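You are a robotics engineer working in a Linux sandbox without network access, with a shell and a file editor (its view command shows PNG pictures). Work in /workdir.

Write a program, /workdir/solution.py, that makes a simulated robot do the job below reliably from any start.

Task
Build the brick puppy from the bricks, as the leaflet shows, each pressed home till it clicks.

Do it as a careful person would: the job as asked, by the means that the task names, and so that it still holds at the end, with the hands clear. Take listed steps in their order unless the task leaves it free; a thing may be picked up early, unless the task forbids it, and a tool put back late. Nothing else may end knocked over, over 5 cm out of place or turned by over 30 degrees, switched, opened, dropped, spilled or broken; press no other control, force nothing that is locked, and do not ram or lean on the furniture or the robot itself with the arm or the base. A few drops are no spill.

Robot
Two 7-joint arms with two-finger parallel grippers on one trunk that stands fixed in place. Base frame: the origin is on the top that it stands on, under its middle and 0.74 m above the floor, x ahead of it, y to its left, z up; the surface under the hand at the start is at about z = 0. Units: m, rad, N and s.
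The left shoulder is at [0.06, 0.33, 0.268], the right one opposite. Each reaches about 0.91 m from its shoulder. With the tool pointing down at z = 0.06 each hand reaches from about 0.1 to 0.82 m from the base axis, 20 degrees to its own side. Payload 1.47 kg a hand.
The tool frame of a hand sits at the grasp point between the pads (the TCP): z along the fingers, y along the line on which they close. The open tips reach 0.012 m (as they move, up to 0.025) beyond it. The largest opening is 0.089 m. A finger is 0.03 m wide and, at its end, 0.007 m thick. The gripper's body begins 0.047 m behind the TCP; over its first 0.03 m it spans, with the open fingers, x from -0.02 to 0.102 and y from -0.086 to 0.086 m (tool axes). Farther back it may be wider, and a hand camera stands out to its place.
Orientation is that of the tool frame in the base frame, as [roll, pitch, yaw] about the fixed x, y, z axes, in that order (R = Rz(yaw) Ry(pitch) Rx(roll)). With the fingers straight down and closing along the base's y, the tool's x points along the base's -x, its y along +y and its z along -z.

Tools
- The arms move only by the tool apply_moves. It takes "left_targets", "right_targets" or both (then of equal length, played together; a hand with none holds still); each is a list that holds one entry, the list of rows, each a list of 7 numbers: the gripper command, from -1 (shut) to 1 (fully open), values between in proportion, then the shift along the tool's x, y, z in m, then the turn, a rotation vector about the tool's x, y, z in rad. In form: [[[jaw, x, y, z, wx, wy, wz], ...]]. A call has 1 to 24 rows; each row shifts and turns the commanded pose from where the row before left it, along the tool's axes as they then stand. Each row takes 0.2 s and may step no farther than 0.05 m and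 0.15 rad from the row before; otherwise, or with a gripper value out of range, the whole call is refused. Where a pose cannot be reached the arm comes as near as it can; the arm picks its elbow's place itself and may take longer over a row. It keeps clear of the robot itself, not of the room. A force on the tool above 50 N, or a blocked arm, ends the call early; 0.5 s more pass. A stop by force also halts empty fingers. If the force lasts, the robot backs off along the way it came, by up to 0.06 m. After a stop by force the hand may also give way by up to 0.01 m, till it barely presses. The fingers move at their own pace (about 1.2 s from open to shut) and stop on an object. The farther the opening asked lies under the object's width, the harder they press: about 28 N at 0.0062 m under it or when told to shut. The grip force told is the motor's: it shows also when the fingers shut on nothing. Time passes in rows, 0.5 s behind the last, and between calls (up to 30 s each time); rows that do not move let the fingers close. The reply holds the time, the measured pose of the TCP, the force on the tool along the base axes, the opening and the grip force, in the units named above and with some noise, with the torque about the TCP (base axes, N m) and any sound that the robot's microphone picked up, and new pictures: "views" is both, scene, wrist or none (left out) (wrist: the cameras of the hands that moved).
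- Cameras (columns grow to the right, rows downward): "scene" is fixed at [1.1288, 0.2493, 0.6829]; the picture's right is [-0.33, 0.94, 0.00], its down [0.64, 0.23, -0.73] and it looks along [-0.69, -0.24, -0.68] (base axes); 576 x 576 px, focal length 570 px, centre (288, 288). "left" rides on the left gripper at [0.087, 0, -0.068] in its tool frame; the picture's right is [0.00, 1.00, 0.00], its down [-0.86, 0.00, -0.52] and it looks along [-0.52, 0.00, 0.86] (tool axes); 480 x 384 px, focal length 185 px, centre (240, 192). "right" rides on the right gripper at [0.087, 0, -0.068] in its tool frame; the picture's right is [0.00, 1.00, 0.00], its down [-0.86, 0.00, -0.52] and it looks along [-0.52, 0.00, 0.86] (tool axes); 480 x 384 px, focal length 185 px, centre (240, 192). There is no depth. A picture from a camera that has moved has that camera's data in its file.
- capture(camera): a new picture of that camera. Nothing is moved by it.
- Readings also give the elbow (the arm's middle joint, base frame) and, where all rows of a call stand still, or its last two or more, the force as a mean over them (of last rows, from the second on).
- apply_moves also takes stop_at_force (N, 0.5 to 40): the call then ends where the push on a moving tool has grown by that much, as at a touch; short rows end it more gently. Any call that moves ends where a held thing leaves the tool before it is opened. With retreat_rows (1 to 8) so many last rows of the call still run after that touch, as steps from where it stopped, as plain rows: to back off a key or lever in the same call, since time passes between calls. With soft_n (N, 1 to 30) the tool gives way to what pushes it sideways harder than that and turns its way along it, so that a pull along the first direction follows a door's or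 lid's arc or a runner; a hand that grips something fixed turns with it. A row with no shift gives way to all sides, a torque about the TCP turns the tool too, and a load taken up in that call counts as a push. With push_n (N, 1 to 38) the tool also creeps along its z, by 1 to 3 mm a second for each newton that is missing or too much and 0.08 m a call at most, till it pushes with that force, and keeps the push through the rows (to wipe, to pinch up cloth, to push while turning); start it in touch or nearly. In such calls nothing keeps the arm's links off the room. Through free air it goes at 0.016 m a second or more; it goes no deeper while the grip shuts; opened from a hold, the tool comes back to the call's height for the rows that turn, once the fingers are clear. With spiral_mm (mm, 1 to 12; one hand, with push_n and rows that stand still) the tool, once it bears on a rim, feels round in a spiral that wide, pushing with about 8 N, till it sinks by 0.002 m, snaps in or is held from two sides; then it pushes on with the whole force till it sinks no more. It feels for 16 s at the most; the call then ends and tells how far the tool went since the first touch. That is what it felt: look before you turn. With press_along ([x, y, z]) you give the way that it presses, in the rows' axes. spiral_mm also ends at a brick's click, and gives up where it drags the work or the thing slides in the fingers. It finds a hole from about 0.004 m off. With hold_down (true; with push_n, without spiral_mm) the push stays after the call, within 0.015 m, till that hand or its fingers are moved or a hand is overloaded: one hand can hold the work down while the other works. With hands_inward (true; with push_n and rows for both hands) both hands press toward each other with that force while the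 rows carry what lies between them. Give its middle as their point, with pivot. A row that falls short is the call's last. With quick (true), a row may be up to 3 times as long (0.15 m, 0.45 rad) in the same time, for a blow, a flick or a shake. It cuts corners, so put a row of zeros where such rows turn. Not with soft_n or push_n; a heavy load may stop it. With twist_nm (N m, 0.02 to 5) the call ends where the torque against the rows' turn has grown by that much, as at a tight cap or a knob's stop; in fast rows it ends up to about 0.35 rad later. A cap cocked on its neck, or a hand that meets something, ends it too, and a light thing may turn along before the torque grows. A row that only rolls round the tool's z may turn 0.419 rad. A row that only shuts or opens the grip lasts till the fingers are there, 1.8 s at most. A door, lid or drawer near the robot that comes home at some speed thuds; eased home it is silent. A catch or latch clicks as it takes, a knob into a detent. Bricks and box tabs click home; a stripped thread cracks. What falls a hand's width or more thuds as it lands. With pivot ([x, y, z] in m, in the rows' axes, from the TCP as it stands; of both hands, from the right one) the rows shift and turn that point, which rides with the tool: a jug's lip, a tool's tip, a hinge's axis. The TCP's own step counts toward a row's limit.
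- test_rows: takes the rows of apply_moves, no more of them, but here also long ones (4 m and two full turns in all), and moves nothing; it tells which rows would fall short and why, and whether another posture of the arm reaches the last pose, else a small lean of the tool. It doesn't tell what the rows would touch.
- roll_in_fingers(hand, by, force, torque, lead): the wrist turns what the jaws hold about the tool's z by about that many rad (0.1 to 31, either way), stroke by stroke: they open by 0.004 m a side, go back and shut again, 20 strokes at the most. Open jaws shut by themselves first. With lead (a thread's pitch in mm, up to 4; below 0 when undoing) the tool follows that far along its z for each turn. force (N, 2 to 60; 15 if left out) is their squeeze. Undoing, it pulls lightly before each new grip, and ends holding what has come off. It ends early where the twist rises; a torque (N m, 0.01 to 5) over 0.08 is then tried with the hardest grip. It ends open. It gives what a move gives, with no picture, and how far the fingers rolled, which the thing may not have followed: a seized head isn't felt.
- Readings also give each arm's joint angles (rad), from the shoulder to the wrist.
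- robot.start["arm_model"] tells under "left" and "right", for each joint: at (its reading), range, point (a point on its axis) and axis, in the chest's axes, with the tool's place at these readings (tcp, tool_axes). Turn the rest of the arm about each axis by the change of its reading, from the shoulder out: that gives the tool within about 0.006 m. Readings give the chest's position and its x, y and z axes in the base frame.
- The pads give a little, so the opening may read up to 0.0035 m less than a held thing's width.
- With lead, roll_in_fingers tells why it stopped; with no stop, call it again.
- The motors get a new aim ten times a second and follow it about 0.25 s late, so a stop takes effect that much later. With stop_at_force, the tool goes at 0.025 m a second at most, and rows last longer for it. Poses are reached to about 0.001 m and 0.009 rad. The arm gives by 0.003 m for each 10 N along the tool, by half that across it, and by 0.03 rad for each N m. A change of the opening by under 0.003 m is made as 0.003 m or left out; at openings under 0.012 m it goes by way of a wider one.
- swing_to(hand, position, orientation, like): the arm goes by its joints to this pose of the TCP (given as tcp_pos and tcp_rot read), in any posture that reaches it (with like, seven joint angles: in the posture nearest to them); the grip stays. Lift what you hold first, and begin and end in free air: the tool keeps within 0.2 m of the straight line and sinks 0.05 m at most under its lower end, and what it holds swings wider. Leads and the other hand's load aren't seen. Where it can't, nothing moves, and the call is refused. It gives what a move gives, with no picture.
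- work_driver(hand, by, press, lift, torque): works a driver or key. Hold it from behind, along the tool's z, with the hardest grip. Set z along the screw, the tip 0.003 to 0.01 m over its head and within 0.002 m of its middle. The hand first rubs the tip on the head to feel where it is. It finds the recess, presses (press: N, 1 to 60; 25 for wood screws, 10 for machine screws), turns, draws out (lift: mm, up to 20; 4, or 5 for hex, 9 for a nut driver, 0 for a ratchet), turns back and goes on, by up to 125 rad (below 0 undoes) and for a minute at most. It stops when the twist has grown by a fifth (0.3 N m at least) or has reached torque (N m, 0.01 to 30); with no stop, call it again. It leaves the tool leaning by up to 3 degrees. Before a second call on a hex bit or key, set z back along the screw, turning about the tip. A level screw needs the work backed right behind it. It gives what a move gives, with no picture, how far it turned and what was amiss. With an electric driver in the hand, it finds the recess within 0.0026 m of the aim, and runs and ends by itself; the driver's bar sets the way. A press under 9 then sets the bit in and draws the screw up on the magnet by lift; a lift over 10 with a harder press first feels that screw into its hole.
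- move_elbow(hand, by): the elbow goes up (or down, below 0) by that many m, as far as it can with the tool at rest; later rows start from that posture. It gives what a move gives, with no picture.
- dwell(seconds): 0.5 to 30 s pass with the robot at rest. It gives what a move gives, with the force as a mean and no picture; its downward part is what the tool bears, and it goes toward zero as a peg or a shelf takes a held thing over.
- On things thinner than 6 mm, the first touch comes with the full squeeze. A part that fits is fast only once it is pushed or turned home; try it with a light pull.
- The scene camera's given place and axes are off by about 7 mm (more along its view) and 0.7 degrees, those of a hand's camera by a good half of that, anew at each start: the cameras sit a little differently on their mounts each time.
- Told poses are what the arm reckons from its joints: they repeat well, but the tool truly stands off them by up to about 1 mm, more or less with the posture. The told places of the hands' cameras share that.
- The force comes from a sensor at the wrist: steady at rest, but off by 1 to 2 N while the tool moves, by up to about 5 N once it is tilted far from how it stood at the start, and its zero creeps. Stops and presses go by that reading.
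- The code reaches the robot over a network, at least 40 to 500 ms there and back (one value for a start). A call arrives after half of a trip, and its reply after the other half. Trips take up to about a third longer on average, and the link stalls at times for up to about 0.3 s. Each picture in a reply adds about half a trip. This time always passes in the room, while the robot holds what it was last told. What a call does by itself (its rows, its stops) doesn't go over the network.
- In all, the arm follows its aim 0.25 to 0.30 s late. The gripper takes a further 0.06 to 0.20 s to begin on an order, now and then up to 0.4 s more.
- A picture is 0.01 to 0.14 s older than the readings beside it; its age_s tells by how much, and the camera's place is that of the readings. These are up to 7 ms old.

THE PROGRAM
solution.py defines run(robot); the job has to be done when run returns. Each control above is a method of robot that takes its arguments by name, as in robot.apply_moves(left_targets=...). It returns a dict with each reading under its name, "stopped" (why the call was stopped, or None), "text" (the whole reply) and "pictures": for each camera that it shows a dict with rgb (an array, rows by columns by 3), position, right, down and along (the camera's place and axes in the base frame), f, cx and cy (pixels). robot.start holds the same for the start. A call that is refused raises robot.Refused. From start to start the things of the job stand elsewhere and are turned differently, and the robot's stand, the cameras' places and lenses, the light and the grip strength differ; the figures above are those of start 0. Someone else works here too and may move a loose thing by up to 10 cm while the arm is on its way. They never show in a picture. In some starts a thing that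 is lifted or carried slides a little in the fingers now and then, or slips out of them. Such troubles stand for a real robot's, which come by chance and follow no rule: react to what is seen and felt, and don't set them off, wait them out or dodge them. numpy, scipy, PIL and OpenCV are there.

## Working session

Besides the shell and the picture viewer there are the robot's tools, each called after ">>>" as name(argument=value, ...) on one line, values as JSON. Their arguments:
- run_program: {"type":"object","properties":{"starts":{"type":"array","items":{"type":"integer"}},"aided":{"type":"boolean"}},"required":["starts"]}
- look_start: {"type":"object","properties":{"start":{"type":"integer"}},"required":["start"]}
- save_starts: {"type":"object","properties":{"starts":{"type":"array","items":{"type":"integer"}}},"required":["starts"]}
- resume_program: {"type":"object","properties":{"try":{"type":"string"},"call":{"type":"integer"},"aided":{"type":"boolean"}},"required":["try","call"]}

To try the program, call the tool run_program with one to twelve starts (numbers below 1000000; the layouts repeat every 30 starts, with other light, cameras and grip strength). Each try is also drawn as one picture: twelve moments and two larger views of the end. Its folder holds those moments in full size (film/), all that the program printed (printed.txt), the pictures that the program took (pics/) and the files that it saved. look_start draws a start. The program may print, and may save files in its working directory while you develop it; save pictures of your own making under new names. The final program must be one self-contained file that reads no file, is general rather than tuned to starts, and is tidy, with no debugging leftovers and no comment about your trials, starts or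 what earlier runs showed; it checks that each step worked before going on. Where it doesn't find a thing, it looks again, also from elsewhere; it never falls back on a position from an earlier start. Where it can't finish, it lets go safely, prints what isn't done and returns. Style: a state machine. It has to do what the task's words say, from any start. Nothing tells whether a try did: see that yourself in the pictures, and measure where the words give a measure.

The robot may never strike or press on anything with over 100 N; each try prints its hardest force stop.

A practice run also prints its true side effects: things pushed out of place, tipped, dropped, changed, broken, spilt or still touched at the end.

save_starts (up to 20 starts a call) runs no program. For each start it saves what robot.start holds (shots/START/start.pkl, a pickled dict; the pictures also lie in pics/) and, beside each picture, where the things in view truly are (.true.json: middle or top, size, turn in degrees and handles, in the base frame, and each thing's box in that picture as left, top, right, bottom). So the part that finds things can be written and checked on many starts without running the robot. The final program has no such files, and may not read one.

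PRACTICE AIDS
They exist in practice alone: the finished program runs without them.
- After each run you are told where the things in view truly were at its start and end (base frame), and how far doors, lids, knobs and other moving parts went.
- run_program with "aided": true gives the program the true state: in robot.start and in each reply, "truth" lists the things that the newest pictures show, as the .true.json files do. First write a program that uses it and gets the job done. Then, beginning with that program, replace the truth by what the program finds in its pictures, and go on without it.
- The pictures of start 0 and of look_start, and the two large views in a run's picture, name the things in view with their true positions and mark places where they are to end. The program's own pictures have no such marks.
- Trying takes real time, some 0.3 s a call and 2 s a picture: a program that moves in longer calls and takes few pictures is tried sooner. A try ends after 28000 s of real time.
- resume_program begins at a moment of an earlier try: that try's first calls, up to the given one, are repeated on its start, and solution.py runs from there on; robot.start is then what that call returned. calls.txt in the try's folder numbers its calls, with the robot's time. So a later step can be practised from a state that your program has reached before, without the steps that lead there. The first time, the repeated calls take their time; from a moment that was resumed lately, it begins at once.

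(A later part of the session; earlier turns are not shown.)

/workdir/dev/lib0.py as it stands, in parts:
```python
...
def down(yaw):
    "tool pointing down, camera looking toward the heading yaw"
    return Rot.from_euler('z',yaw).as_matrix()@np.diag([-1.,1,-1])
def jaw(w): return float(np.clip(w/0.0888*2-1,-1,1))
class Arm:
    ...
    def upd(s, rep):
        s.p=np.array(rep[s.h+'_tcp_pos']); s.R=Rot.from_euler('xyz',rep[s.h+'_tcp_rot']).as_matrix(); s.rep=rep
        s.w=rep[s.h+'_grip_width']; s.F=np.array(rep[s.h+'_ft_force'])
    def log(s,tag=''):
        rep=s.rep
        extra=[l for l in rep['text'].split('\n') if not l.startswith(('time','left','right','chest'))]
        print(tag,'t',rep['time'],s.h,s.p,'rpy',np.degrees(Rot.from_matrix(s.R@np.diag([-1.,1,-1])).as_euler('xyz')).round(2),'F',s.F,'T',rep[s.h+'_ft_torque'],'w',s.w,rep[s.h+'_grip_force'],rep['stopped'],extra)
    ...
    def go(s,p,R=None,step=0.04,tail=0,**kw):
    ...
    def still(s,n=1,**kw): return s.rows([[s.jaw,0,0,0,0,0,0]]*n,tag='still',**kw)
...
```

```bash
cd /workdir; cut -c1-420 runs/004_start8/printed.txt | grep -v "^\[{" | head -90; cat > dev/mont.py <<'E'
import sys,glob
from PIL import Image, ImageDraw
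def mont(fs,out,cols=4,crop=None,scale=1):
    ims=[Image.open(f).convert('RGB') for f in fs]
    if crop: ims=[i.crop(crop) for i in ims]
    ims=[i.resize((int(i.width*scale),int(i.height*scale)),Image.LANCZOS) for i in ims]
    w=max(i.width for i in ims); h=max(i.height for i in ims)
    W=Image.new('RGB',(cols*w,((len(ims)+cols-1)//cols)*h))
    for j,im in enumerate(ims):
        ImageDraw.Draw(im).text((2,2),fs[j].split('/')[-1][:-4],fill=(255,255,0))
        W.paste(im,((j%cols)*w,(j//cols)*h))
    W.save(out)
if __name__=='__main__':
    mont(sys.argv[1:],'v/m.png')
E
python3 dev/mont.py $(ls runs/004_start8/pics/*right.png | tail -n +2)
```

```text
go [0.3  0.45 0.3 ] t 3.4 left [0.2998 0.4494 0.2996] rpy [-0.03  0.    0.02] F [0.  0.1 0. ] T [-0.01, 0.01, 0.0] w 0.0888 0.1 None []
go [ 0.35 -0.28  0.08] t 5.8 right [ 0.3495 -0.2803  0.0798] rpy [-0.03  0.11 -0.09] F [-0.2 -0.4  0.1] T [0.06, -0.03, 0.01] w 0.0888 0.0 None []
still t 6.9 right [ 0.3497 -0.2802  0.0802] rpy [-0.03  0.   -0.09] F [ 0.  -0.2 -0.1] T [0.04, 0.0, 0.02] w 0.0888 0.0 None []
still t 8.1 right [ 0.3497 -0.2803  0.0802] rpy [-0.03  0.   -0.09] F [-0.1 -0.2  0. ] T [0.04, -0.01, 0.0] w 0.0888 0.1 None []
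still t 9.6 right [ 0.3497 -0.2803  0.0802] rpy [-0.03  0.   -0.09] F [ 0.  -0.2 -0.1] T [0.04, 0.0, 0.01] w 0.0888 0.0 None []
 t 10.8 right [ 0.3498 -0.2803  0.0802] rpy [-0.03  0.   -0.09] F [ 0.  -0.1 -0.1] T [0.03, 0.01, 0.01] w 0.0888 0.0 None []
 t 11.9 right [ 0.3489 -0.2799  0.0801] rpy [-0.03  0.    0.03] F [ 0.  -0.1 -0.1] T [0.03, 0.0, 0.01] w 0.0888 0.0 None []
 t 13.1 right [ 0.3489 -0.2799  0.0801] rpy [-0.03  0.   -0.09] F [ 0.  -0.2  0. ] T [0.03, 0.01, 0.0] w 0.0888 0.1 None []
 t 14.3 right [ 0.3489 -0.2799  0.0801] rpy [-0.03  0.   -0.09] F [ 0.  -0.2 -0.1] T [0.02, 0.0, 0.0] w 0.0888 0.0 None []
{'stopped': None, 'text': 'right hand would fall short: row 2 (row 2: joint 1 at its end (1 is at the shoulder); short by 0.169 m and 0.0 rad; no clear posture reaches the last pose from here)', 'right hand would fall short': 'row 2 (row 2: joint 1 at its end (1 is at the shoulder); short by 0.169 m and 0.0 rad; no clear posture reaches the last pose from here)', 'truth': [{'name': 'green base plate', 'centre': [0.42
still t 16.0 right [ 0.3489 -0.2799  0.0801] rpy [-0.03  0.   -0.09] F [-0.1 -0.1  0. ] T [0.02, -0.01, 0.0] w 0.0888 0.1 None []
go [ 0.35 -0.28  0.03] t 17.4 right [ 0.3499 -0.2802  0.0298] rpy [-0.09  0.11 -0.09] F [ 0.1 -0.4  0.1] T [0.06, 0.02, 0.02] w 0.0888 0.1 None []
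go [ 0.35  -0.28   0.005] t 20.7 right [ 0.3504 -0.2795  0.0121] rpy [-0.03  0.   -0.09] F [0.3 0.4 0.6] T [0.03, 0.02, -0.01] w 0.0888 0.3 stopped in row 12 (right hand): the force on the tool changed by as much as was asked; the commanded pose now lies on the row's line, as far along as the tool got ["stopped in row 12 (right hand): the force on the tool changed by as much as was asked; the commanded pose now lies 
still t 22.2 right [ 0.3502 -0.2796  0.0121] rpy [-0.03  0.   -0.09] F [ 0.4 -0.1  0.5] T [0.01, 0.02, 0.0] w 0.0888 0.4 None []
go [ 0.35 -0.28  0.04] t 23.4 right [ 0.3497 -0.2804  0.0398] rpy [ 0.09 -0.11  0.44] F [ 0.1  0.2 -0.2] T [-0.03, 0.02, 0.0] w 0.0888 0.0 None []
still t 25.3 right [ 0.3498 -0.2806  0.0397] rpy [-0.02  0.    0.44] F [ 0.2  0.1 -0.3] T [-0.01, 0.04, 0.0] w 0.0599 0.1 None []
go [ 0.35 -0.28  0.03] t 26.5 right [ 0.3502 -0.2798  0.0304] rpy [ 0.03  0.   -0.03] F [0.1 0.  0. ] T [0.01, 0.03, 0.0] w 0.0599 0.1 None []
go [ 0.35  -0.28   0.005] t 28.8 right [ 0.3503 -0.28    0.0211] rpy [ 0.03  0.   -0.09] F [ 0.4 -0.2  0.8] T [0.0, 0.04, 0.01] w 0.0599 0.1 stopped in row 7 (right hand): the force on the tool changed by as much as was asked; the commanded pose now lies on the row's line, as far along as the tool got ["stopped in row 7 (right hand): the force on the tool changed by as much as was asked; the commanded pose now lies o
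still t 30.4 right [ 0.3502 -0.28    0.0211] rpy [ 0.03  0.   -0.09] F [ 0.4 -0.2  0.7] T [0.01, 0.04, 0.01] w 0.0599 0.0 None []
go [ 0.35 -0.28  0.04] t 31.5 right [ 0.3499 -0.2796  0.0397] rpy [ 0.03 -0.11 -0.09] F [0.3 0.1 0. ] T [-0.02, 0.07, -0.01] w 0.0599 0.0 None []
still t 33.3 right [ 0.35   -0.2797  0.0395] rpy [ 0.03  0.   -0.09] F [ 0.2 -0.1  0. ] T [0.0, 0.03, 0.0] w 0.0448 0.1 None []
go [ 0.35 -0.28  0.03] t 34.5 right [ 0.3503 -0.2798  0.0306] rpy [ 0.03  0.   -0.09] F [0.2 0.2 0.1] T [-0.03, 0.03, 0.0] w 0.0448 0.1 None []
go [ 0.35  -0.28   0.005] t 36.4 right [ 0.3498 -0.28    0.0234] rpy [ 0.03  0.   -0.09] F [0.4 0.1 0.7] T [-0.01, 0.04, 0.01] w 0.0448 0.1 stopped in row 5 (right hand): the force on the tool changed by as much as was asked; the commanded pose now lies on the row's line, as far along as the tool got ["stopped in row 5 (right hand): the force on the tool changed by as much as was asked; the commanded pose now lies on
still t 38.0 right [ 0.3498 -0.2799  0.0234] rpy [ 0.03  0.   -0.09] F [ 0.3 -0.2  0.6] T [0.0, 0.04, 0.01] w 0.0448 0.0 None []
go [ 0.35 -0.28  0.04] t 39.1 right [ 0.3505 -0.2799  0.0399] rpy [ 0.03 -0.11 -0.09] F [ 0.2 -0.3  0.1] T [0.03, 0.03, -0.02] w 0.0448 0.0 None []
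still t 40.9 right [ 0.3506 -0.2801  0.0398] rpy [ 0.03  0.   -0.09] F [0.3 0.  0. ] T [-0.01, 0.04, 0.0] w 0.0321 0.0 None []
go [ 0.35 -0.28  0.03] t 42.0 right [ 0.349  -0.2805  0.03  ] rpy [-0.03  0.    0.38] F [ 0.2  0.1 -0.2] T [-0.02, 0.03, 0.0] w 0.0321 0.0 None []
go [ 0.35  -0.28   0.005] t 44.0 right [ 0.3498 -0.2798  0.0249] rpy [-0.03 -0.11  0.38] F [0.3 0.2 0.4] T [-0.01, 0.02, 0.01] w 0.0321 0.0 stopped in row 5 (right hand): the force on the tool changed by as much as was asked; the commanded pose now lies on the row's line, as far along as the tool got ["stopped in row 5 (right hand): the force on the tool changed by as much as was asked; the commanded pose now lies on
still t 45.5 right [ 0.3498 -0.2799  0.0249] rpy [-0.03 -0.11  0.38] F [0.3 0.1 0.2] T [-0.01, 0.02, 0.01] w 0.0321 0.1 None []
go [ 0.35 -0.28  0.04] t 46.7 right [ 0.3503 -0.2803  0.04  ] rpy [ 0.09 -0.11 -0.09] F [0.3 0.  0. ] T [-0.01, 0.05, 0.01] w 0.0321 0.1 None []
still t 48.4 right [ 0.3501 -0.2803  0.04  ] rpy [-0.02 -0.11 -0.09] F [ 0.3 -0.1  0. ] T [0.01, 0.05, 0.0] w 0.0 21.7 None []
go [ 0.35 -0.28  0.03] t 49.6 right [ 0.3494 -0.2803  0.0296] rpy [-0.02  0.   -0.21] F [ 0.2  0.  -0.1] T [-0.01, 0.04, 0.02] w 0.0 21.5 None []
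go [ 0.35  -0.28   0.005] t 51.5 right [ 0.35   -0.2799  0.0246] rpy [-0.02  0.   -0.09] F [0.4 0.4 0.4] T [-0.01, 0.05, 0.0] w 0.0 22.2 stopped in row 5 (right hand): the force on the tool changed by as much as was asked; the commanded pose now lies on the row's line, as far along as the tool got ["stopped in row 5 (right hand): the force on the tool changed by as much as was asked; the commanded pose now lies on th
still t 53.1 right [ 0.35   -0.2799  0.0246] rpy [-0.02 -0.11 -0.09] F [0.4 0.2 0.3] T [-0.01, 0.05, 0.01] w 0.0 21.8 None []
go [ 0.35 -0.28  0.04] t 54.3 right [ 0.3495 -0.2798  0.0397] rpy [ 0.09 -0.11 -0.09] F [ 0.2  0.2 -0.1] T [-0.02, 0.04, 0.0] w 0.0 21.6 None []
still t 56.6 right [ 0.3502 -0.2802  0.0394] rpy [ 0.21  0.29 -0.09] F [ 0.3  0.2 -0.2] T [-0.03, 0.05, 0.01] w 0.0597 0.1 None []
go [ 0.433 -0.158  0.1  ] t 58.7 right [ 0.4327 -0.1581  0.0999] rpy [0.03 0.   1.12] F [ 0.6  0.1 -0.5] T [-0.02, 0.08, 0.0] w 0.0597 0.1 None []
go [ 0.433 -0.158  0.06 ] t 60.3 right [ 0.4327 -0.158   0.0603] rpy [0.03 0.11 1.12] F [0.3 0.  0. ] T [0.0, 0.05, 0.01] w 0.0597 0.1 None []
go [ 0.433 -0.158  0.031] t 61.8 right [ 0.4331 -0.1573  0.0305] rpy [-0.32 -0.29  1.12] F [ 0.5 -0.1  0. ] T [0.01, 0.09, 0.0] w 0.0597 0.2 None []
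still t 64.2 right [ 0.4332 -0.1579  0.0306] rpy [-0.32 -0.29  1.01] F [0.3 0.1 0.2] T [-0.01, 0.04, 0.01] w 0.0316 27.0 None []
still t 66.0 right [ 0.4332 -0.1579  0.0306] rpy [-0.21 -0.29  1.01] F [0.3 0.1 0.2] T [0.0, 0.05, 0.0] w 0.0316 27.0 None []
go [ 0.433 -0.158  0.07 ] t 67.3 right [ 0.4333 -0.1575  0.0703] rpy [0.03 0.11 1.01] F [0.1 0.1 0.1] T [-0.02, 0.02, 0.0] w 0.0316 26.5 None []
go [ 0.4832 -0.033   0.07  ] t 69.5 right [ 0.4835 -0.0337  0.0697] rpy [ 0.21  0.11 -9.09] F [ 0.4  0.1 -0.1] T [-0.01, 0.06, 0.0] w 0.0316 26.6 None []
go [ 0.4832 -0.033   0.047 ] t 71.1 right [ 0.4828 -0.0327  0.047 ] rpy [-0.38 -0.29 -9.09] F [ 0.2  0.1 -0.1] T [-0.01, 0.03, 0.01] w 0.0316 26.9 None []
go [ 0.4832 -0.033   0.047 ] t 72.4 right [ 0.4837 -0.0333  0.0473] rpy [ 0.21  0.   -9.03] F [ 0.   0.  -0.1] T [0.0, 0.01, 0.01] w 0.0316 26.7 None []
go [ 0.4832 -0.033   0.035 ] t 75.8 right [ 0.4838 -0.033   0.0402] rpy [ 0.21  0.   -9.03] F [ 0.4 -0.2  0.1] T [-0.02, 0.04, 0.02] w 0.0316 26.7 stopped in row 11 (right hand): the force on the tool changed by as much as was asked; the commanded pose now lies on the row's line, as far along as the tool got ["stopped in row 11 (right hand): the force on the tool changed by as much as was asked; the commanded pose no
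still t 77.4 right [ 0.4838 -0.0329  0.0402] rpy [ 0.21  0.   -9.03] F [ 0.2 -0.2 -0.2] T [0.0, 0.04, 0.01] w 0.0316 26.4 None []
still t 79.5 right [ 0.484  -0.0327  0.0401] rpy [ 0.26 -0.11 -9.03] F [-0.7 -0.9  5.5] T [-0.02, 0.07, 0.01] w 0.0316 26.7 None []
still t 81.5 right [ 0.4842 -0.0325  0.0399] rpy [ 0.21 -0.11 -9.03] F [-2.  -2.3  9.9] T [-0.06, 0.13, 0.02] w 0.0316 26.8 None []
still t 83.5 right [ 0.4847 -0.0319  0.037 ] rpy [ 0.26 -0.23 -8.97] F [-2.8 -1.9 13.9] T [-0.14, 0.11, 0.0] w 0.0316 26.7 None ['heard: click']
still t 85.4 right [ 0.4852 -0.0315  0.0369] rpy [ 0.15 -0.29 -8.97] F [-4.3 -3.3 19.7] T [-0.21, 0.14, -0.01] w 0.0316 26.3 None []
still t 87.4 right [ 0.4857 -0.0308  0.0369] rpy [ 0.15 -0.29 -8.97] F [-5.3 -5.  25.6] T [-0.11, 0.07, -0.03] w 0.0316 26.4 None []
still t 89.3 right [ 0.4863 -0.0304  0.0362] rpy [ 0.09 -0.29 -8.97] F [-5.6 -5.1 29. ] T [-0.18, 0.18, -0.03] w 0.0316 26.7 None []
time: 89.3
left_tcp_pos: [0.2996, 0.4495, 0.2998]
left_tcp_rot: [-3.141, 0.0, 3.142]
left_ft_force: [0.2, -0.1, 0.1]
left_mean force: [0.09, -0.13, 0.09]
left_ft_torque: [0.01, 0.04, 0.0]
left_grip_width: 0.0888
left_grip_force: 0.0
left_joint angles: [0.744, -1.133, -0.689, 2.396, -0.623, 1.733, -2.85]
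left_elbow: [-0.1, 0.5232, 0.429]
right_tcp_pos: [0.4863, -0.0304, 0.0362]
right_tcp_rot: [3.14, 0.005, 2.985]
right_ft_force: [-5.6, -5.1, 29.0]
right_mean force: [-5.8, -5.42, 28.81]
right_ft_torque: [-0.18, 0.18, -0.03]
right_grip_width: 0.0316
right_grip_force: 26.7
right_joint angles: [2.878, -0.733, -2.183, 1.986, -0.812, 0.857, -1.834]
right_elbow: [0.282, -0.3459, 0.4651]
right joints allow a turn about the tool's z of: [4.887, -1.396]
chest position: [-0.0001, -0.0001, 0.268]
chest axes: [[1.0, 0.0, 0.0005], [0.0, 1.0, 0.0], [-0.0005, 0.0, 1.0]]
still t 90.9 right [ 0.4865 -0.0303  0.0362] rpy [ 0.09 -0.29 -8.86] F [-5.3 -4.8 28.8] T [-0.18, 0.18, -0.03] w 0.0316 27.0 None []
still t 93.4 right [ 0.4868 -0.0305  0.0362] rpy [ 0.09 -0.29 -8.86] F [0.4 0.  0.2] T [0.0, 0.06, -0.01] w 0.0505 0.0 None []
go [ 0.4832 -0.033   0.08  ] t 94.8 right [ 0.4803 -0.0364  0.065 ] rpy [-0.21  0.29 -8.86] F [0.7 0.3 0. ] T [-0.04, 0.1, -0.01] w 0.0505 0.1 None []
```

View /workdir/v/m.png

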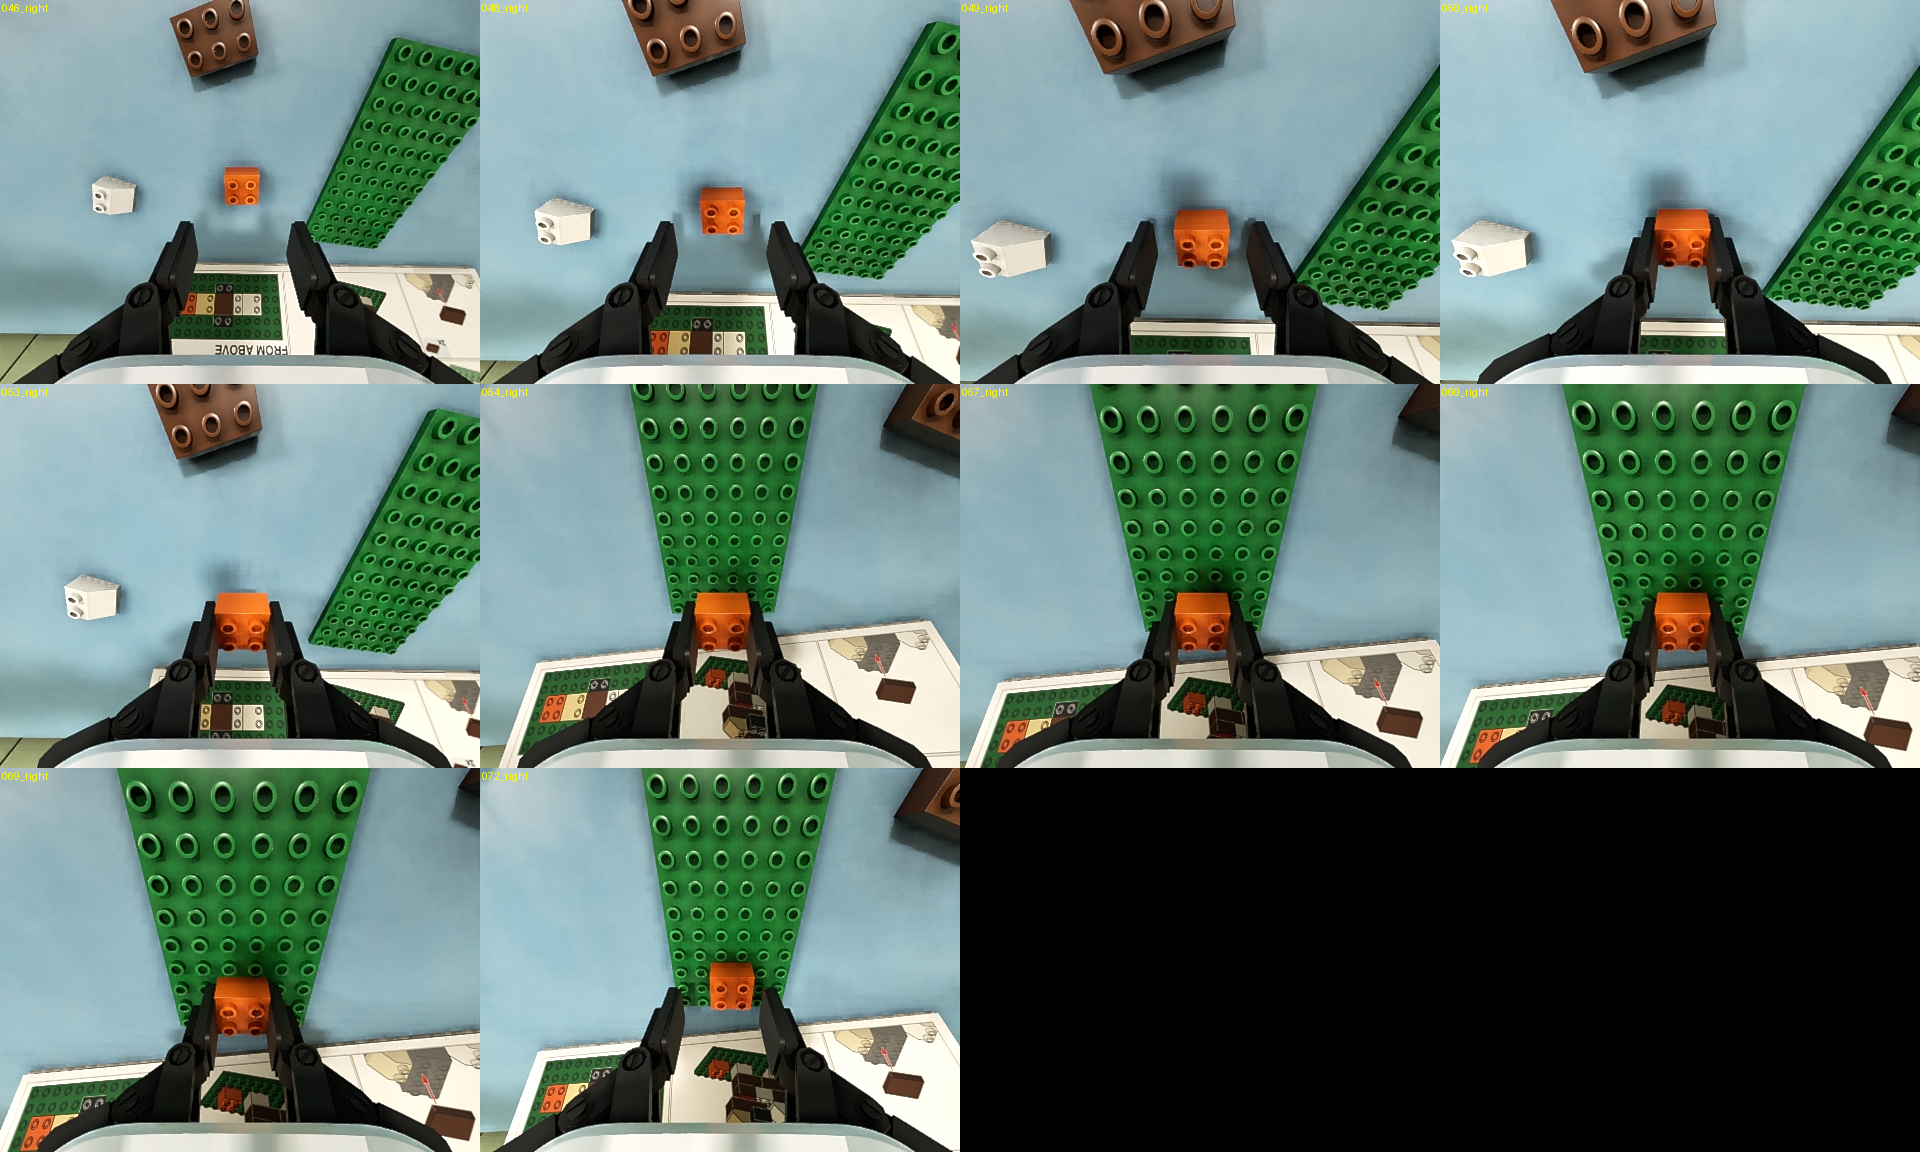

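```bash
cd /workdir; cat > dev/ortho.py <<'E'
import numpy as np, cv2, json, pickle
def things(i):
    th={}
    for c in ['scene','left','right']:
        for t in json.load(open(f'/workdir/shots/{i}/pics/000_{c}.true.json'))['things']:
            th[(t['name'],tuple(t['centre']))]=t
    return list(th.values())
if __name__=='__main__':
  out=[]
  for i in [0,1,4,7,2,19,3,16,22,25,15,17]:
    s=pickle.load(open(f'shots/{i}/start.pkl','rb'))
    X,Y=np.meshgrid(np.arange(1.3,-0.7,-0.0045),np.arange(1.0,-1.0,-0.0045),indexing='ij')
    W=np.zeros(X.shape+(3,),np.uint8)
    for cam in ['left','right','scene']:
        c=s['pictures'][cam]
        P=np.dstack([X,Y,0*X])-c['position']
        z=P@c['along']; x=P@c['right']/z*c['f']+c['cx']-.5; y=P@c['down']/z*c['f']+c['cy']-.5
        h,w=c['rgb'].shape[:2]
        ok=(z>0)&(x>0)&(y>0)&(x<w-1)&(y<h-1 if cam=='scene' else y<340)
        im=cv2.remap(c['rgb'],x.astype('f4'),y.astype('f4'),cv2.INTER_LINEAR)
        W[ok]=im[ok]
    px=lambda p:(int((1.0-p[1])/0.0045),int((1.3-p[0])/0.0045))
    for sg in (1,-1): cv2.circle(W,px((0.06,0.33*sg)),14,(255,0,0),1); cv2.circle(W,px((0.06,0.33*sg)),int(0.71/0.0045),(255,0,0),1)
    for t in things(i):
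        cv2.circle(W,px(t['centre']),2,(255,0,255),-1)
    cv2.putText(W,str(i),(5,20),0,0.7,(255,255,0),2)
    out.append(W)
  cv2.imwrite('v/m.png',np.vstack([np.hstack(out[k:k+4]) for k in (0,4,8)])[...,::-1])
E
python3 dev/ortho.py
```

```text
(no output)
```

View /workdir/v/m.png

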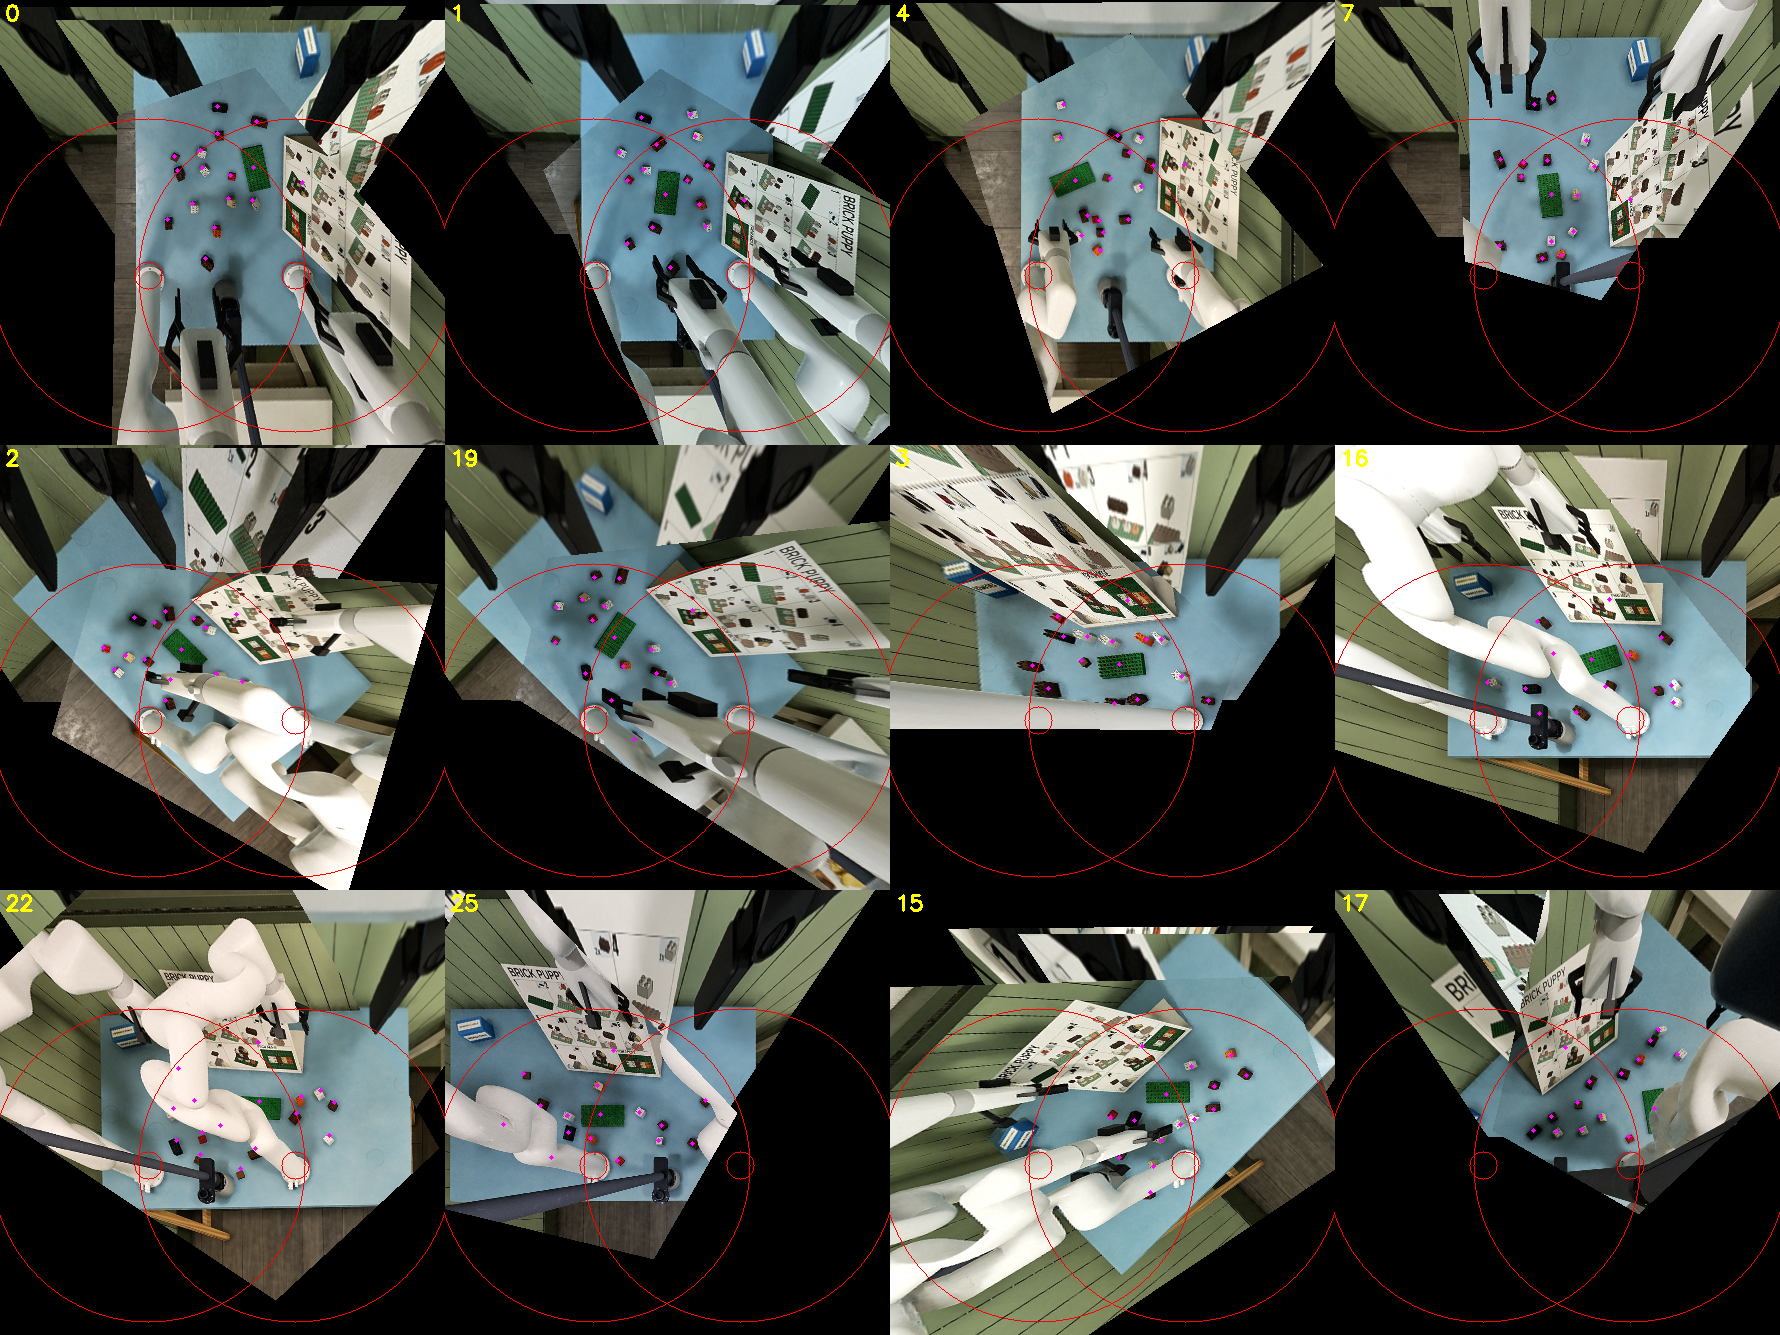

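```bash
cd /workdir; cat > dev/hard.py <<'E'
import sys; sys.path.insert(0,'dev')
from ortho import things
import numpy as np
for i in range(30):
    T=things(i)+(things(i+30) if i<10 else [])
    seen=[];U=[]
    for t in T:
        if all(np.hypot(*(np.array(t['centre'][:2])-q))>0.01 for q in seen): seen.append(np.array(t['centre'][:2]));U.append(t)
    lf=[t for t in U if t['name']=='leaflet'][0]; a=np.radians(lf['yaw']); u=np.array([np.cos(a),np.sin(a)]); v=np.array([-np.sin(a),np.cos(a)])
    o=[]
    for t in U:
        if t['name']=='leaflet': continue
        p=np.array(t['centre'][:2]); dl=np.hypot(*(p-[.06,.33])); dr=np.hypot(*(p-[.06,-.33])); dp=np.hypot(*p)
        q=p-lf['centre'][:2]; lu,lv=q@u,-q@v-0.0965
        tag=''
        if min(dl,dr)<0.19: tag+='NEAR '
        if min(dl,dr)>0.69: tag+='FAR '
        if dp<0.17: tag+='POLE '
        if lv<0.075 and abs(lu)<0.29: tag+='LEAF '
        if p[0]<0.06: tag+='BEHIND '
        if tag: o.append(f"   {tag}{t['name'].replace('two-by-','')[:16]} {p} L{dl:.2f} R{dr:.2f} P{dp:.2f}"+(f" lf({lu:.2f},{lv:.3f})" if 'LEAF' in tag else ''))
    print(i,len(U),'|'.join(o))
E
python3 dev/hard.py
```

```text
0 16    POLE brown three bric [0.137 0.077] L0.26 R0.41 P0.16|   FAR brown two brick [0.698 0.022] L0.71 R0.73 P0.70|   FAR brown four brick [ 0.755 -0.155] L0.85 R0.72 P0.77|   FAR black four brick [0.82 0.02] L0.82 R0.84 P0.82
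1 16    FAR white two brick [ 0.785 -0.106] L0.85 R0.76 P0.79|   POLE brown three bric [ 0.095 -0.013] L0.34 R0.32 P0.10|   LEAF white two sloped [ 0.281 -0.174] L0.55 R0.27 P0.33 lf(0.13,0.068)|   FAR black four brick [0.77  0.115] L0.74 R0.84 P0.78
2 16    LEAF white two brick [0.478 0.077] L0.49 R0.58 P0.48 lf(-0.06,0.044)|   NEAR brown three bric [0.149 0.255] L0.12 R0.59 P0.30|   LEAF brown two brick [0.519 0.13 ] L0.50 R0.65 P0.54 lf(-0.12,0.051)|   POLE orange two brick [ 0.151 -0.041] L0.38 R0.30 P0.16
3 16    LEAF white two brick [0.437 0.111] L0.44 R0.58 P0.45 lf(-0.20,0.047)|   POLE brown three bric [ 0.138 -0.011] L0.35 R0.33 P0.14|   NEAR brown two brick [ 0.15  -0.432] L0.77 R0.14 P0.46|   NEAR brown four brick [0.204 0.288] L0.15 R0.63 P0.35
4 16    FAR white two brick [0.831 0.221] L0.78 R0.95 P0.86|   LEAF brown four brick [ 0.556 -0.184] L0.71 R0.52 P0.59 lf(0.01,0.044)|   FAR black four brick [ 0.692 -0.023] L0.72 R0.70 P0.69
5 16    NEAR brown three bric [ 0.162 -0.268] L0.61 R0.12 P0.31|   NEAR white two brick [0.178 0.343] L0.12 R0.68 P0.39
6 16    NEAR white two brick [0.095 0.21 ] L0.13 R0.54 P0.23|   POLE BEHIND brown four brick [-0.063  0.156] L0.21 R0.50 P0.17|   POLE black four brick [ 0.148 -0.051] L0.39 R0.29 P0.16|   POLE BEHIND beige two sloped [0.001 0.094] L0.24 R0.43 P0.09
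7 16    POLE orange two brick [ 0.151 -0.018] L0.36 R0.33 P0.15|   POLE brown three bric [0.139 0.067] L0.27 R0.40 P0.15|   NEAR brown three bric [0.194 0.259] L0.15 R0.60 P0.32|   LEAF white two brick [ 0.553 -0.168] L0.70 R0.52 P0.58 lf(-0.16,0.055)|   FAR brown two brick [0.857 0.02 ] L0.86 R0.87 P0.86|   FAR black four brick [0.832 0.103] L0.80 R0.89 P0.84
8 16    NEAR white two brick [ 0.174 -0.35 ] L0.69 R0.12 P0.39|   LEAF white two brick [0.519 0.202] L0.48 R0.70 P0.56 lf(-0.25,0.038)|   POLE brown two brick [0.104 0.087] L0.25 R0.42 P0.14
9 16    LEAF white two brick [0.42  0.056] L0.45 R0.53 P0.42 lf(-0.15,0.050)|   POLE brown two brick [ 0.072 -0.111] L0.44 R0.22 P0.13|   POLE BEHIND black four brick [0.046 0.077] L0.25 R0.41 P0.09
10 14    NEAR BEHIND white two brick [ 0.027 -0.223] L0.55 R0.11 P0.22|   LEAF white two sloped [ 0.564 -0.13 ] L0.68 R0.54 P0.58 lf(0.09,0.066)|   NEAR brown four brick [ 0.09  -0.179] L0.51 R0.15 P0.20|   POLE beige two sloped [ 0.127 -0.046] L0.38 R0.29 P0.14|   POLE BEHIND brown two buildi [0.009 0.095] L0.24 R0.43 P0.10
11 15    POLE brown three bric [0.161 0.031] L0.32 R0.37 P0.16|   FAR black four brick [ 0.784 -0.004] L0.80 R0.79 P0.78
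12 13    NEAR orange two brick [ 0.16 -0.21] L0.55 R0.16 P0.26
13 16    FAR white two brick [ 0.864 -0.005] L0.87 R0.87 P0.86|   FAR white two brick [0.746 0.175] L0.70 R0.85 P0.77|   FAR red two building [ 0.758 -0.153] L0.85 R0.72 P0.77|   FAR brown four brick [ 0.708 -0.041] L0.75 R0.71 P0.71|   FAR black four brick [0.835 0.119] L0.80 R0.90 P0.84|   FAR beige two sloped [0.703 0.068] L0.69 R0.76 P0.71|   FAR brown two buildi [ 0.795 -0.077] L0.84 R0.78 P0.80
14 15    LEAF brown two brick [ 0.462 -0.093] L0.58 R0.47 P0.47 lf(-0.07,0.048)|   POLE brown four brick [0.119 0.033] L0.30 R0.37 P0.12|   LEAF brown two buildi [ 0.401 -0.032] L0.50 R0.45 P0.40 lf(-0.15,0.048)
15 15    NEAR white two brick [ 0.243 -0.309] L0.66 R0.18 P0.39|   NEAR white two brick [ 0.175 -0.221] L0.56 R0.16 P0.28|   BEHIND brown four brick [-0.063 -0.172] L0.52 R0.20 P0.18|   NEAR BEHIND beige two sloped [ 0.055 -0.184] L0.51 R0.15 P0.19|   POLE brown two buildi [ 0.095 -0.034] L0.37 R0.30 P0.10
16 14    POLE white two brick [0.092 0.081] L0.25 R0.41 P0.12|   LEAF brown three bric [ 0.433 -0.47 ] L0.88 R0.40 P0.64 lf(0.24,0.067)|   NEAR white two brick [0.232 0.313] L0.17 R0.67 P0.39|   NEAR brown two brick [ 0.194 -0.438] L0.78 R0.17 P0.48|   POLE brown four brick [ 0.095 -0.085] L0.42 R0.25 P0.13
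17 15    NEAR red two building [ 0.19  -0.321] L0.66 R0.13 P0.37
18 15    LEAF brown two brick [0.451 0.137] L0.44 R0.61 P0.47 lf(-0.25,0.055)|   POLE white two sloped [ 0.071 -0.127] L0.46 R0.20 P0.15|   NEAR red two building [0.142 0.183] L0.17 R0.52 P0.23
19 16    NEAR brown three bric [0.15  0.252] L0.12 R0.59 P0.29|   POLE BEHIND brown two brick [-0.025  0.147] L0.20 R0.48 P0.15
20 16    NEAR white two brick [0.213 0.422] L0.18 R0.77 P0.47|   NEAR white two brick [ 0.146 -0.43 ] L0.76 R0.13 P0.45|   LEAF brown three bric [0.474 0.007] L0.53 R0.53 P0.47 lf(-0.00,0.070)|   NEAR white two brick [0.209 0.284] L0.16 R0.63 P0.35|   NEAR brown two brick [ 0.185 -0.367] L0.71 R0.13 P0.41|   NEAR brown four brick [0.18  0.186] L0.19 R0.53 P0.26|   POLE black four brick [0.119 0.06 ] L0.28 R0.39 P0.13|   NEAR brown two buildi [0.093 0.23 ] L0.11 R0.56 P0.25
21 15    POLE BEHIND brown two brick [-0.007  0.136] L0.21 R0.47 P0.14
22 16    POLE brown two brick [0.109 0.099] L0.24 R0.43 P0.15|   NEAR black four brick [0.174 0.205] L0.17 R0.55 P0.27|   POLE BEHIND brown two buildi [ 0.048 -0.08 ] L0.41 R0.25 P0.09
23 16    POLE black four brick [0.126 0.074] L0.26 R0.41 P0.15|   POLE BEHIND beige two sloped [ 0.018 -0.134] L0.47 R0.20 P0.14|   NEAR brown two buildi [ 0.198 -0.207] L0.55 R0.18 P0.29
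24 15    POLE BEHIND white two brick [ 0.05  -0.091] L0.42 R0.24 P0.10|   POLE brown three bric [0.137 0.044] L0.30 R0.38 P0.14|   NEAR brown two brick [ 0.169 -0.175] L0.52 R0.19 P0.24
25 16    NEAR orange two brick [0.182 0.347] L0.12 R0.69 P0.39|   NEAR red two building [0.085 0.222] L0.11 R0.55 P0.24|   NEAR black four brick [0.208 0.445] L0.19 R0.79 P0.49|   LEAF beige two sloped [0.42  0.314] L0.36 R0.74 P0.52 lf(-0.06,0.065)
26 16    POLE brown three bric [ 0.075 -0.047] L0.38 R0.28 P0.09|   NEAR white two sloped [0.098 0.217] L0.12 R0.55 P0.24|   FAR red two building [0.749 0.094] L0.73 R0.81 P0.75|   FAR brown four brick [ 0.764 -0.132] L0.84 R0.73 P0.78|   FAR black four brick [0.816 0.105] L0.79 R0.87 P0.82
27 16    NEAR brown three bric [0.116 0.193] L0.15 R0.53 P0.23|   POLE brown two brick [0.065 0.095] L0.24 R0.43 P0.12|   NEAR BEHIND white two sloped [-0.001 -0.208] L0.54 R0.14 P0.21|   LEAF beige two sloped [0.665 0.132] L0.64 R0.76 P0.68 lf(-0.25,0.055)
28 16    NEAR orange two brick [ 0.093 -0.183] L0.51 R0.15 P0.21|   NEAR brown three bric [0.094 0.221] L0.11 R0.55 P0.24|   FAR brown four brick [0.737 0.163] L0.70 R0.84 P0.75
29 16    NEAR brown two brick [0.183 0.404] L0.14 R0.74 P0.44|   FAR brown four brick [0.783 0.484] L0.74 R1.09 P0.92|   NEAR beige two sloped [0.223 0.31 ] L0.16 R0.66 P0.38
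```

```bash
cd /workdir; cat > dev/kin0.py <<'E'
class Chain:
    def __init__(s, start, hand):
        m=start['arm_model'][hand]
        C=np.array(start['chest axes']).T; c=np.array(start['chest position'])
        s.at=np.array(m['at']); s.lim=np.array(m['range'])
        s.pt=np.array(m['point'])@C.T+c; s.ax=np.array(m['axis'])@C.T; s.ax/=np.linalg.norm(s.ax,axis=1)[:,None]
        s.p0=C@m['tcp']+c; s.R0=Rot.from_matrix(C@np.array(m['tool_axes']).T).as_matrix()
        s.K=[np.array([[0,-a[2],a[1]],[a[2],0,-a[0]],[-a[1],a[0],0]]) for a in s.ax]
    def fk(s,q):
        R=np.eye(3); t=np.zeros(3); P=[];A=[];Fr=[]
        for i in range(7):
            P.append(R@s.pt[i]+t); A.append(R@s.ax[i])
            d=q[i]-s.at[i]; Ri=np.eye(3)+np.sin(d)*s.K[i]+(1-np.cos(d))*s.K[i]@s.K[i]
            t=t+R@(s.pt[i]-Ri@s.pt[i]); R=R@Ri; Fr.append((R,t))
        return R@s.p0+t,R@s.R0,np.array(P),np.array(A)
    def jac(s,q):
        p,R,P,A=s.fk(q); return np.vstack([np.cross(A,p-P).T,A.T])
    def ik(s,p,R,q,n=60):
        q=np.array(q,float)
        for _ in range(n):
            pc,Rc,P,A=s.fk(q)
            e=np.r_[p-pc,0.3*Rot.from_matrix(R@Rc.T).as_rotvec(),-0.1*q[2]]
            J=np.vstack([np.cross(A,pc-P).T,0.3*A.T,0.1*np.eye(7)[2]])
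            d=np.linalg.solve(J.T@J+1e-5*np.eye(7),J.T@e); q=q+d*min(1,0.4/abs(d).max())
        return (q+np.pi)%(2*np.pi)-np.pi,np.linalg.norm(e)
E
cat dev/lib0.py dev/kin0.py - > /tmp/t.py <<'E'
s=pickle.load(open('shots/8/start.pkl','rb'))
for h in ('left','right'):
    c=Chain(s,h); p,R,P,A=c.fk(np.zeros(7)); print(h,p,'\n',R,'\n',np.hstack([P,A]))
    print(c.ik(np.array([0.4,0,0.1]),down(2.),[0,0,0,1,0,1,0]))
E
python3 /tmp/t.py
```

```text
left [-0.0407  0.33    1.1502] 
 [[-1.     -0.0005  0.    ]
 [ 0.0005 -1.      0.0001]
 [ 0.      0.0001  1.    ]] 
 [[ 0.0601  0.3299  0.268   0.      0.     -1.    ]
 [ 0.0601  0.3299  0.268   0.0003  1.      0.    ]
 [ 0.0601  0.3298  0.561  -0.     -0.     -1.    ]
 [ 0.1127  0.3299  0.561   0.0003  1.     -0.    ]
 [ 0.0353  0.3299  0.9035  0.0001 -0.     -1.    ]
 [ 0.0353  0.3299  0.9035  0.0005  1.      0.    ]
 [-0.0407  0.33    1.0005 -0.     -0.0001 -1.    ]]
(array([ 0.7702,  0.1943,  0.    ,  2.2004, -0.0001,  0.7469, -0.3711]), np.float64(1.1973216094879132e-16))
right [-0.0411 -0.3302  1.1504] 
 [[-1.     -0.0006 -0.0001]
 [ 0.0006 -1.     -0.0001]
 [-0.0001 -0.0001  1.    ]] 
 [[ 0.0599 -0.3301  0.268   0.      0.      1.    ]
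 [ 0.0599 -0.3301  0.268   0.0004  1.      0.    ]
 [ 0.0599 -0.3301  0.561   0.0001 -0.      1.    ]
 [ 0.1124 -0.3301  0.5611  0.0005  1.      0.0001]
 [ 0.0349 -0.3301  0.9036 -0.     -0.0001  1.    ]
 [ 0.0349 -0.3301  0.9036  0.0005  1.      0.0001]
 [-0.0411 -0.3301  1.0006 -0.0001 -0.0001  1.    ]]
(array([ 0.7708,  0.1952,  0.    ,  2.1989, -0.    ,  0.7476,  1.912 ]), np.float64(1.607638831955117e-16))
```

```bash
cd /workdir; cat dev/lib0.py dev/kin0.py - > solution.py <<'E'
def tilted(head,tilt,flip=False):
    "tool leans so that its tip points toward heading head; camera on the upper side unless flip"
    R=Rot.from_euler('z',head).as_matrix()@Rot.from_euler('y',-tilt).as_matrix()@down(0 if flip else np.pi)
    return R
def swing(A,C,p,R,seed=None):
    b=np.array([0.06,0.33 if A.h=='left' else -0.33]); az=np.arctan2(*(np.array(p[:2])-b)[::-1])*(-1 if A.h=='left' else 1)
    q,e=C.ik(np.array(p),R,[az,0,0,2,0,1,0] if seed is None else seed)
    try:
        rep=A.r.swing_to(hand=A.h,position=[float(v) for v in p],orientation=[float(v) for v in Rot.from_matrix(R).as_euler('xyz')],like=[float(v) for v in q])
        A.upd(rep); A.log('swing'); print('   want',q,round(e,4),'got',rep[A.h+'_joint angles'])
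    except A.r.Refused as x: print('refused',p,q,e,x)
def J(A): print('     J',A.rep[A.h+'_joint angles'])
def test(A,pts):
    rows=[];p,R=A.p,A.R
    for q,S in pts:
        rows.append([jaw(0.06),*map(float,R.T@(np.array(q)-p)),*map(float,Rot.from_matrix(R.T@S).as_rotvec())]); p,R=np.array(q),S
    print('test',p,A.r.test_rows(**{A.h+'_targets':[rows]})['text'])
def run(robot):
    L=Arm(robot,'left'); R=Arm(robot,'right'); CL=Chain(robot.start,'left'); CR=Chain(robot.start,'right')
    swing(L,CL,[0.3,0.45,0.35],down(-1.5))
    swing(R,CR,[0.35,-0.25,0.35],down(2.0))
    R.still(10);J(R)
    for p,y in (([0.35,-0.25,0.08],2.0),([0.45,0.0,0.08],2.0),([0.45,0.2,0.08],3.0),([0.2,-0.1,0.08],3.5),([0.3,-0.33,0.08],2.0),([0.45,-0.1,0.08],1.0),([0.45,-0.1,0.3],2.5),([0.35,-0.25,0.35],2.0)):
        R.go(p,down(y));J(R)
    R.go([0.32,-0.33,0.15],down(np.pi));J(R)
    for t in (0,15,30,45):
        for r in (0.11,0.14,0.17,0.2):
            for flip in (0,1):
                print(t,r,flip,end=' ')
                S=tilted(np.pi,np.radians(t),True) if flip==0 else tilted(np.pi,np.radians(t),False)
                p=np.array([0.06+r,-0.33,0.025])
                test(R,[(p-S[:,2]*0.08,S),(p,S)])
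    R.go([0.25,-0.1,0.15],down(np.pi+0.9));J(R)
    for r in (0.07,0.09,0.11,0.13,0.15):
        for y in (0,1,2,3):
            print('pole',r,y,end=' ')
            S=down(np.pi*(1+0.5*y)+0.01); p=np.array([r,0,0.025])
            test(R,[(p-S[:,2]*0.08,S),(p,S)])
    robot.capture(camera='scene')
E
```

```text
(no output)
```

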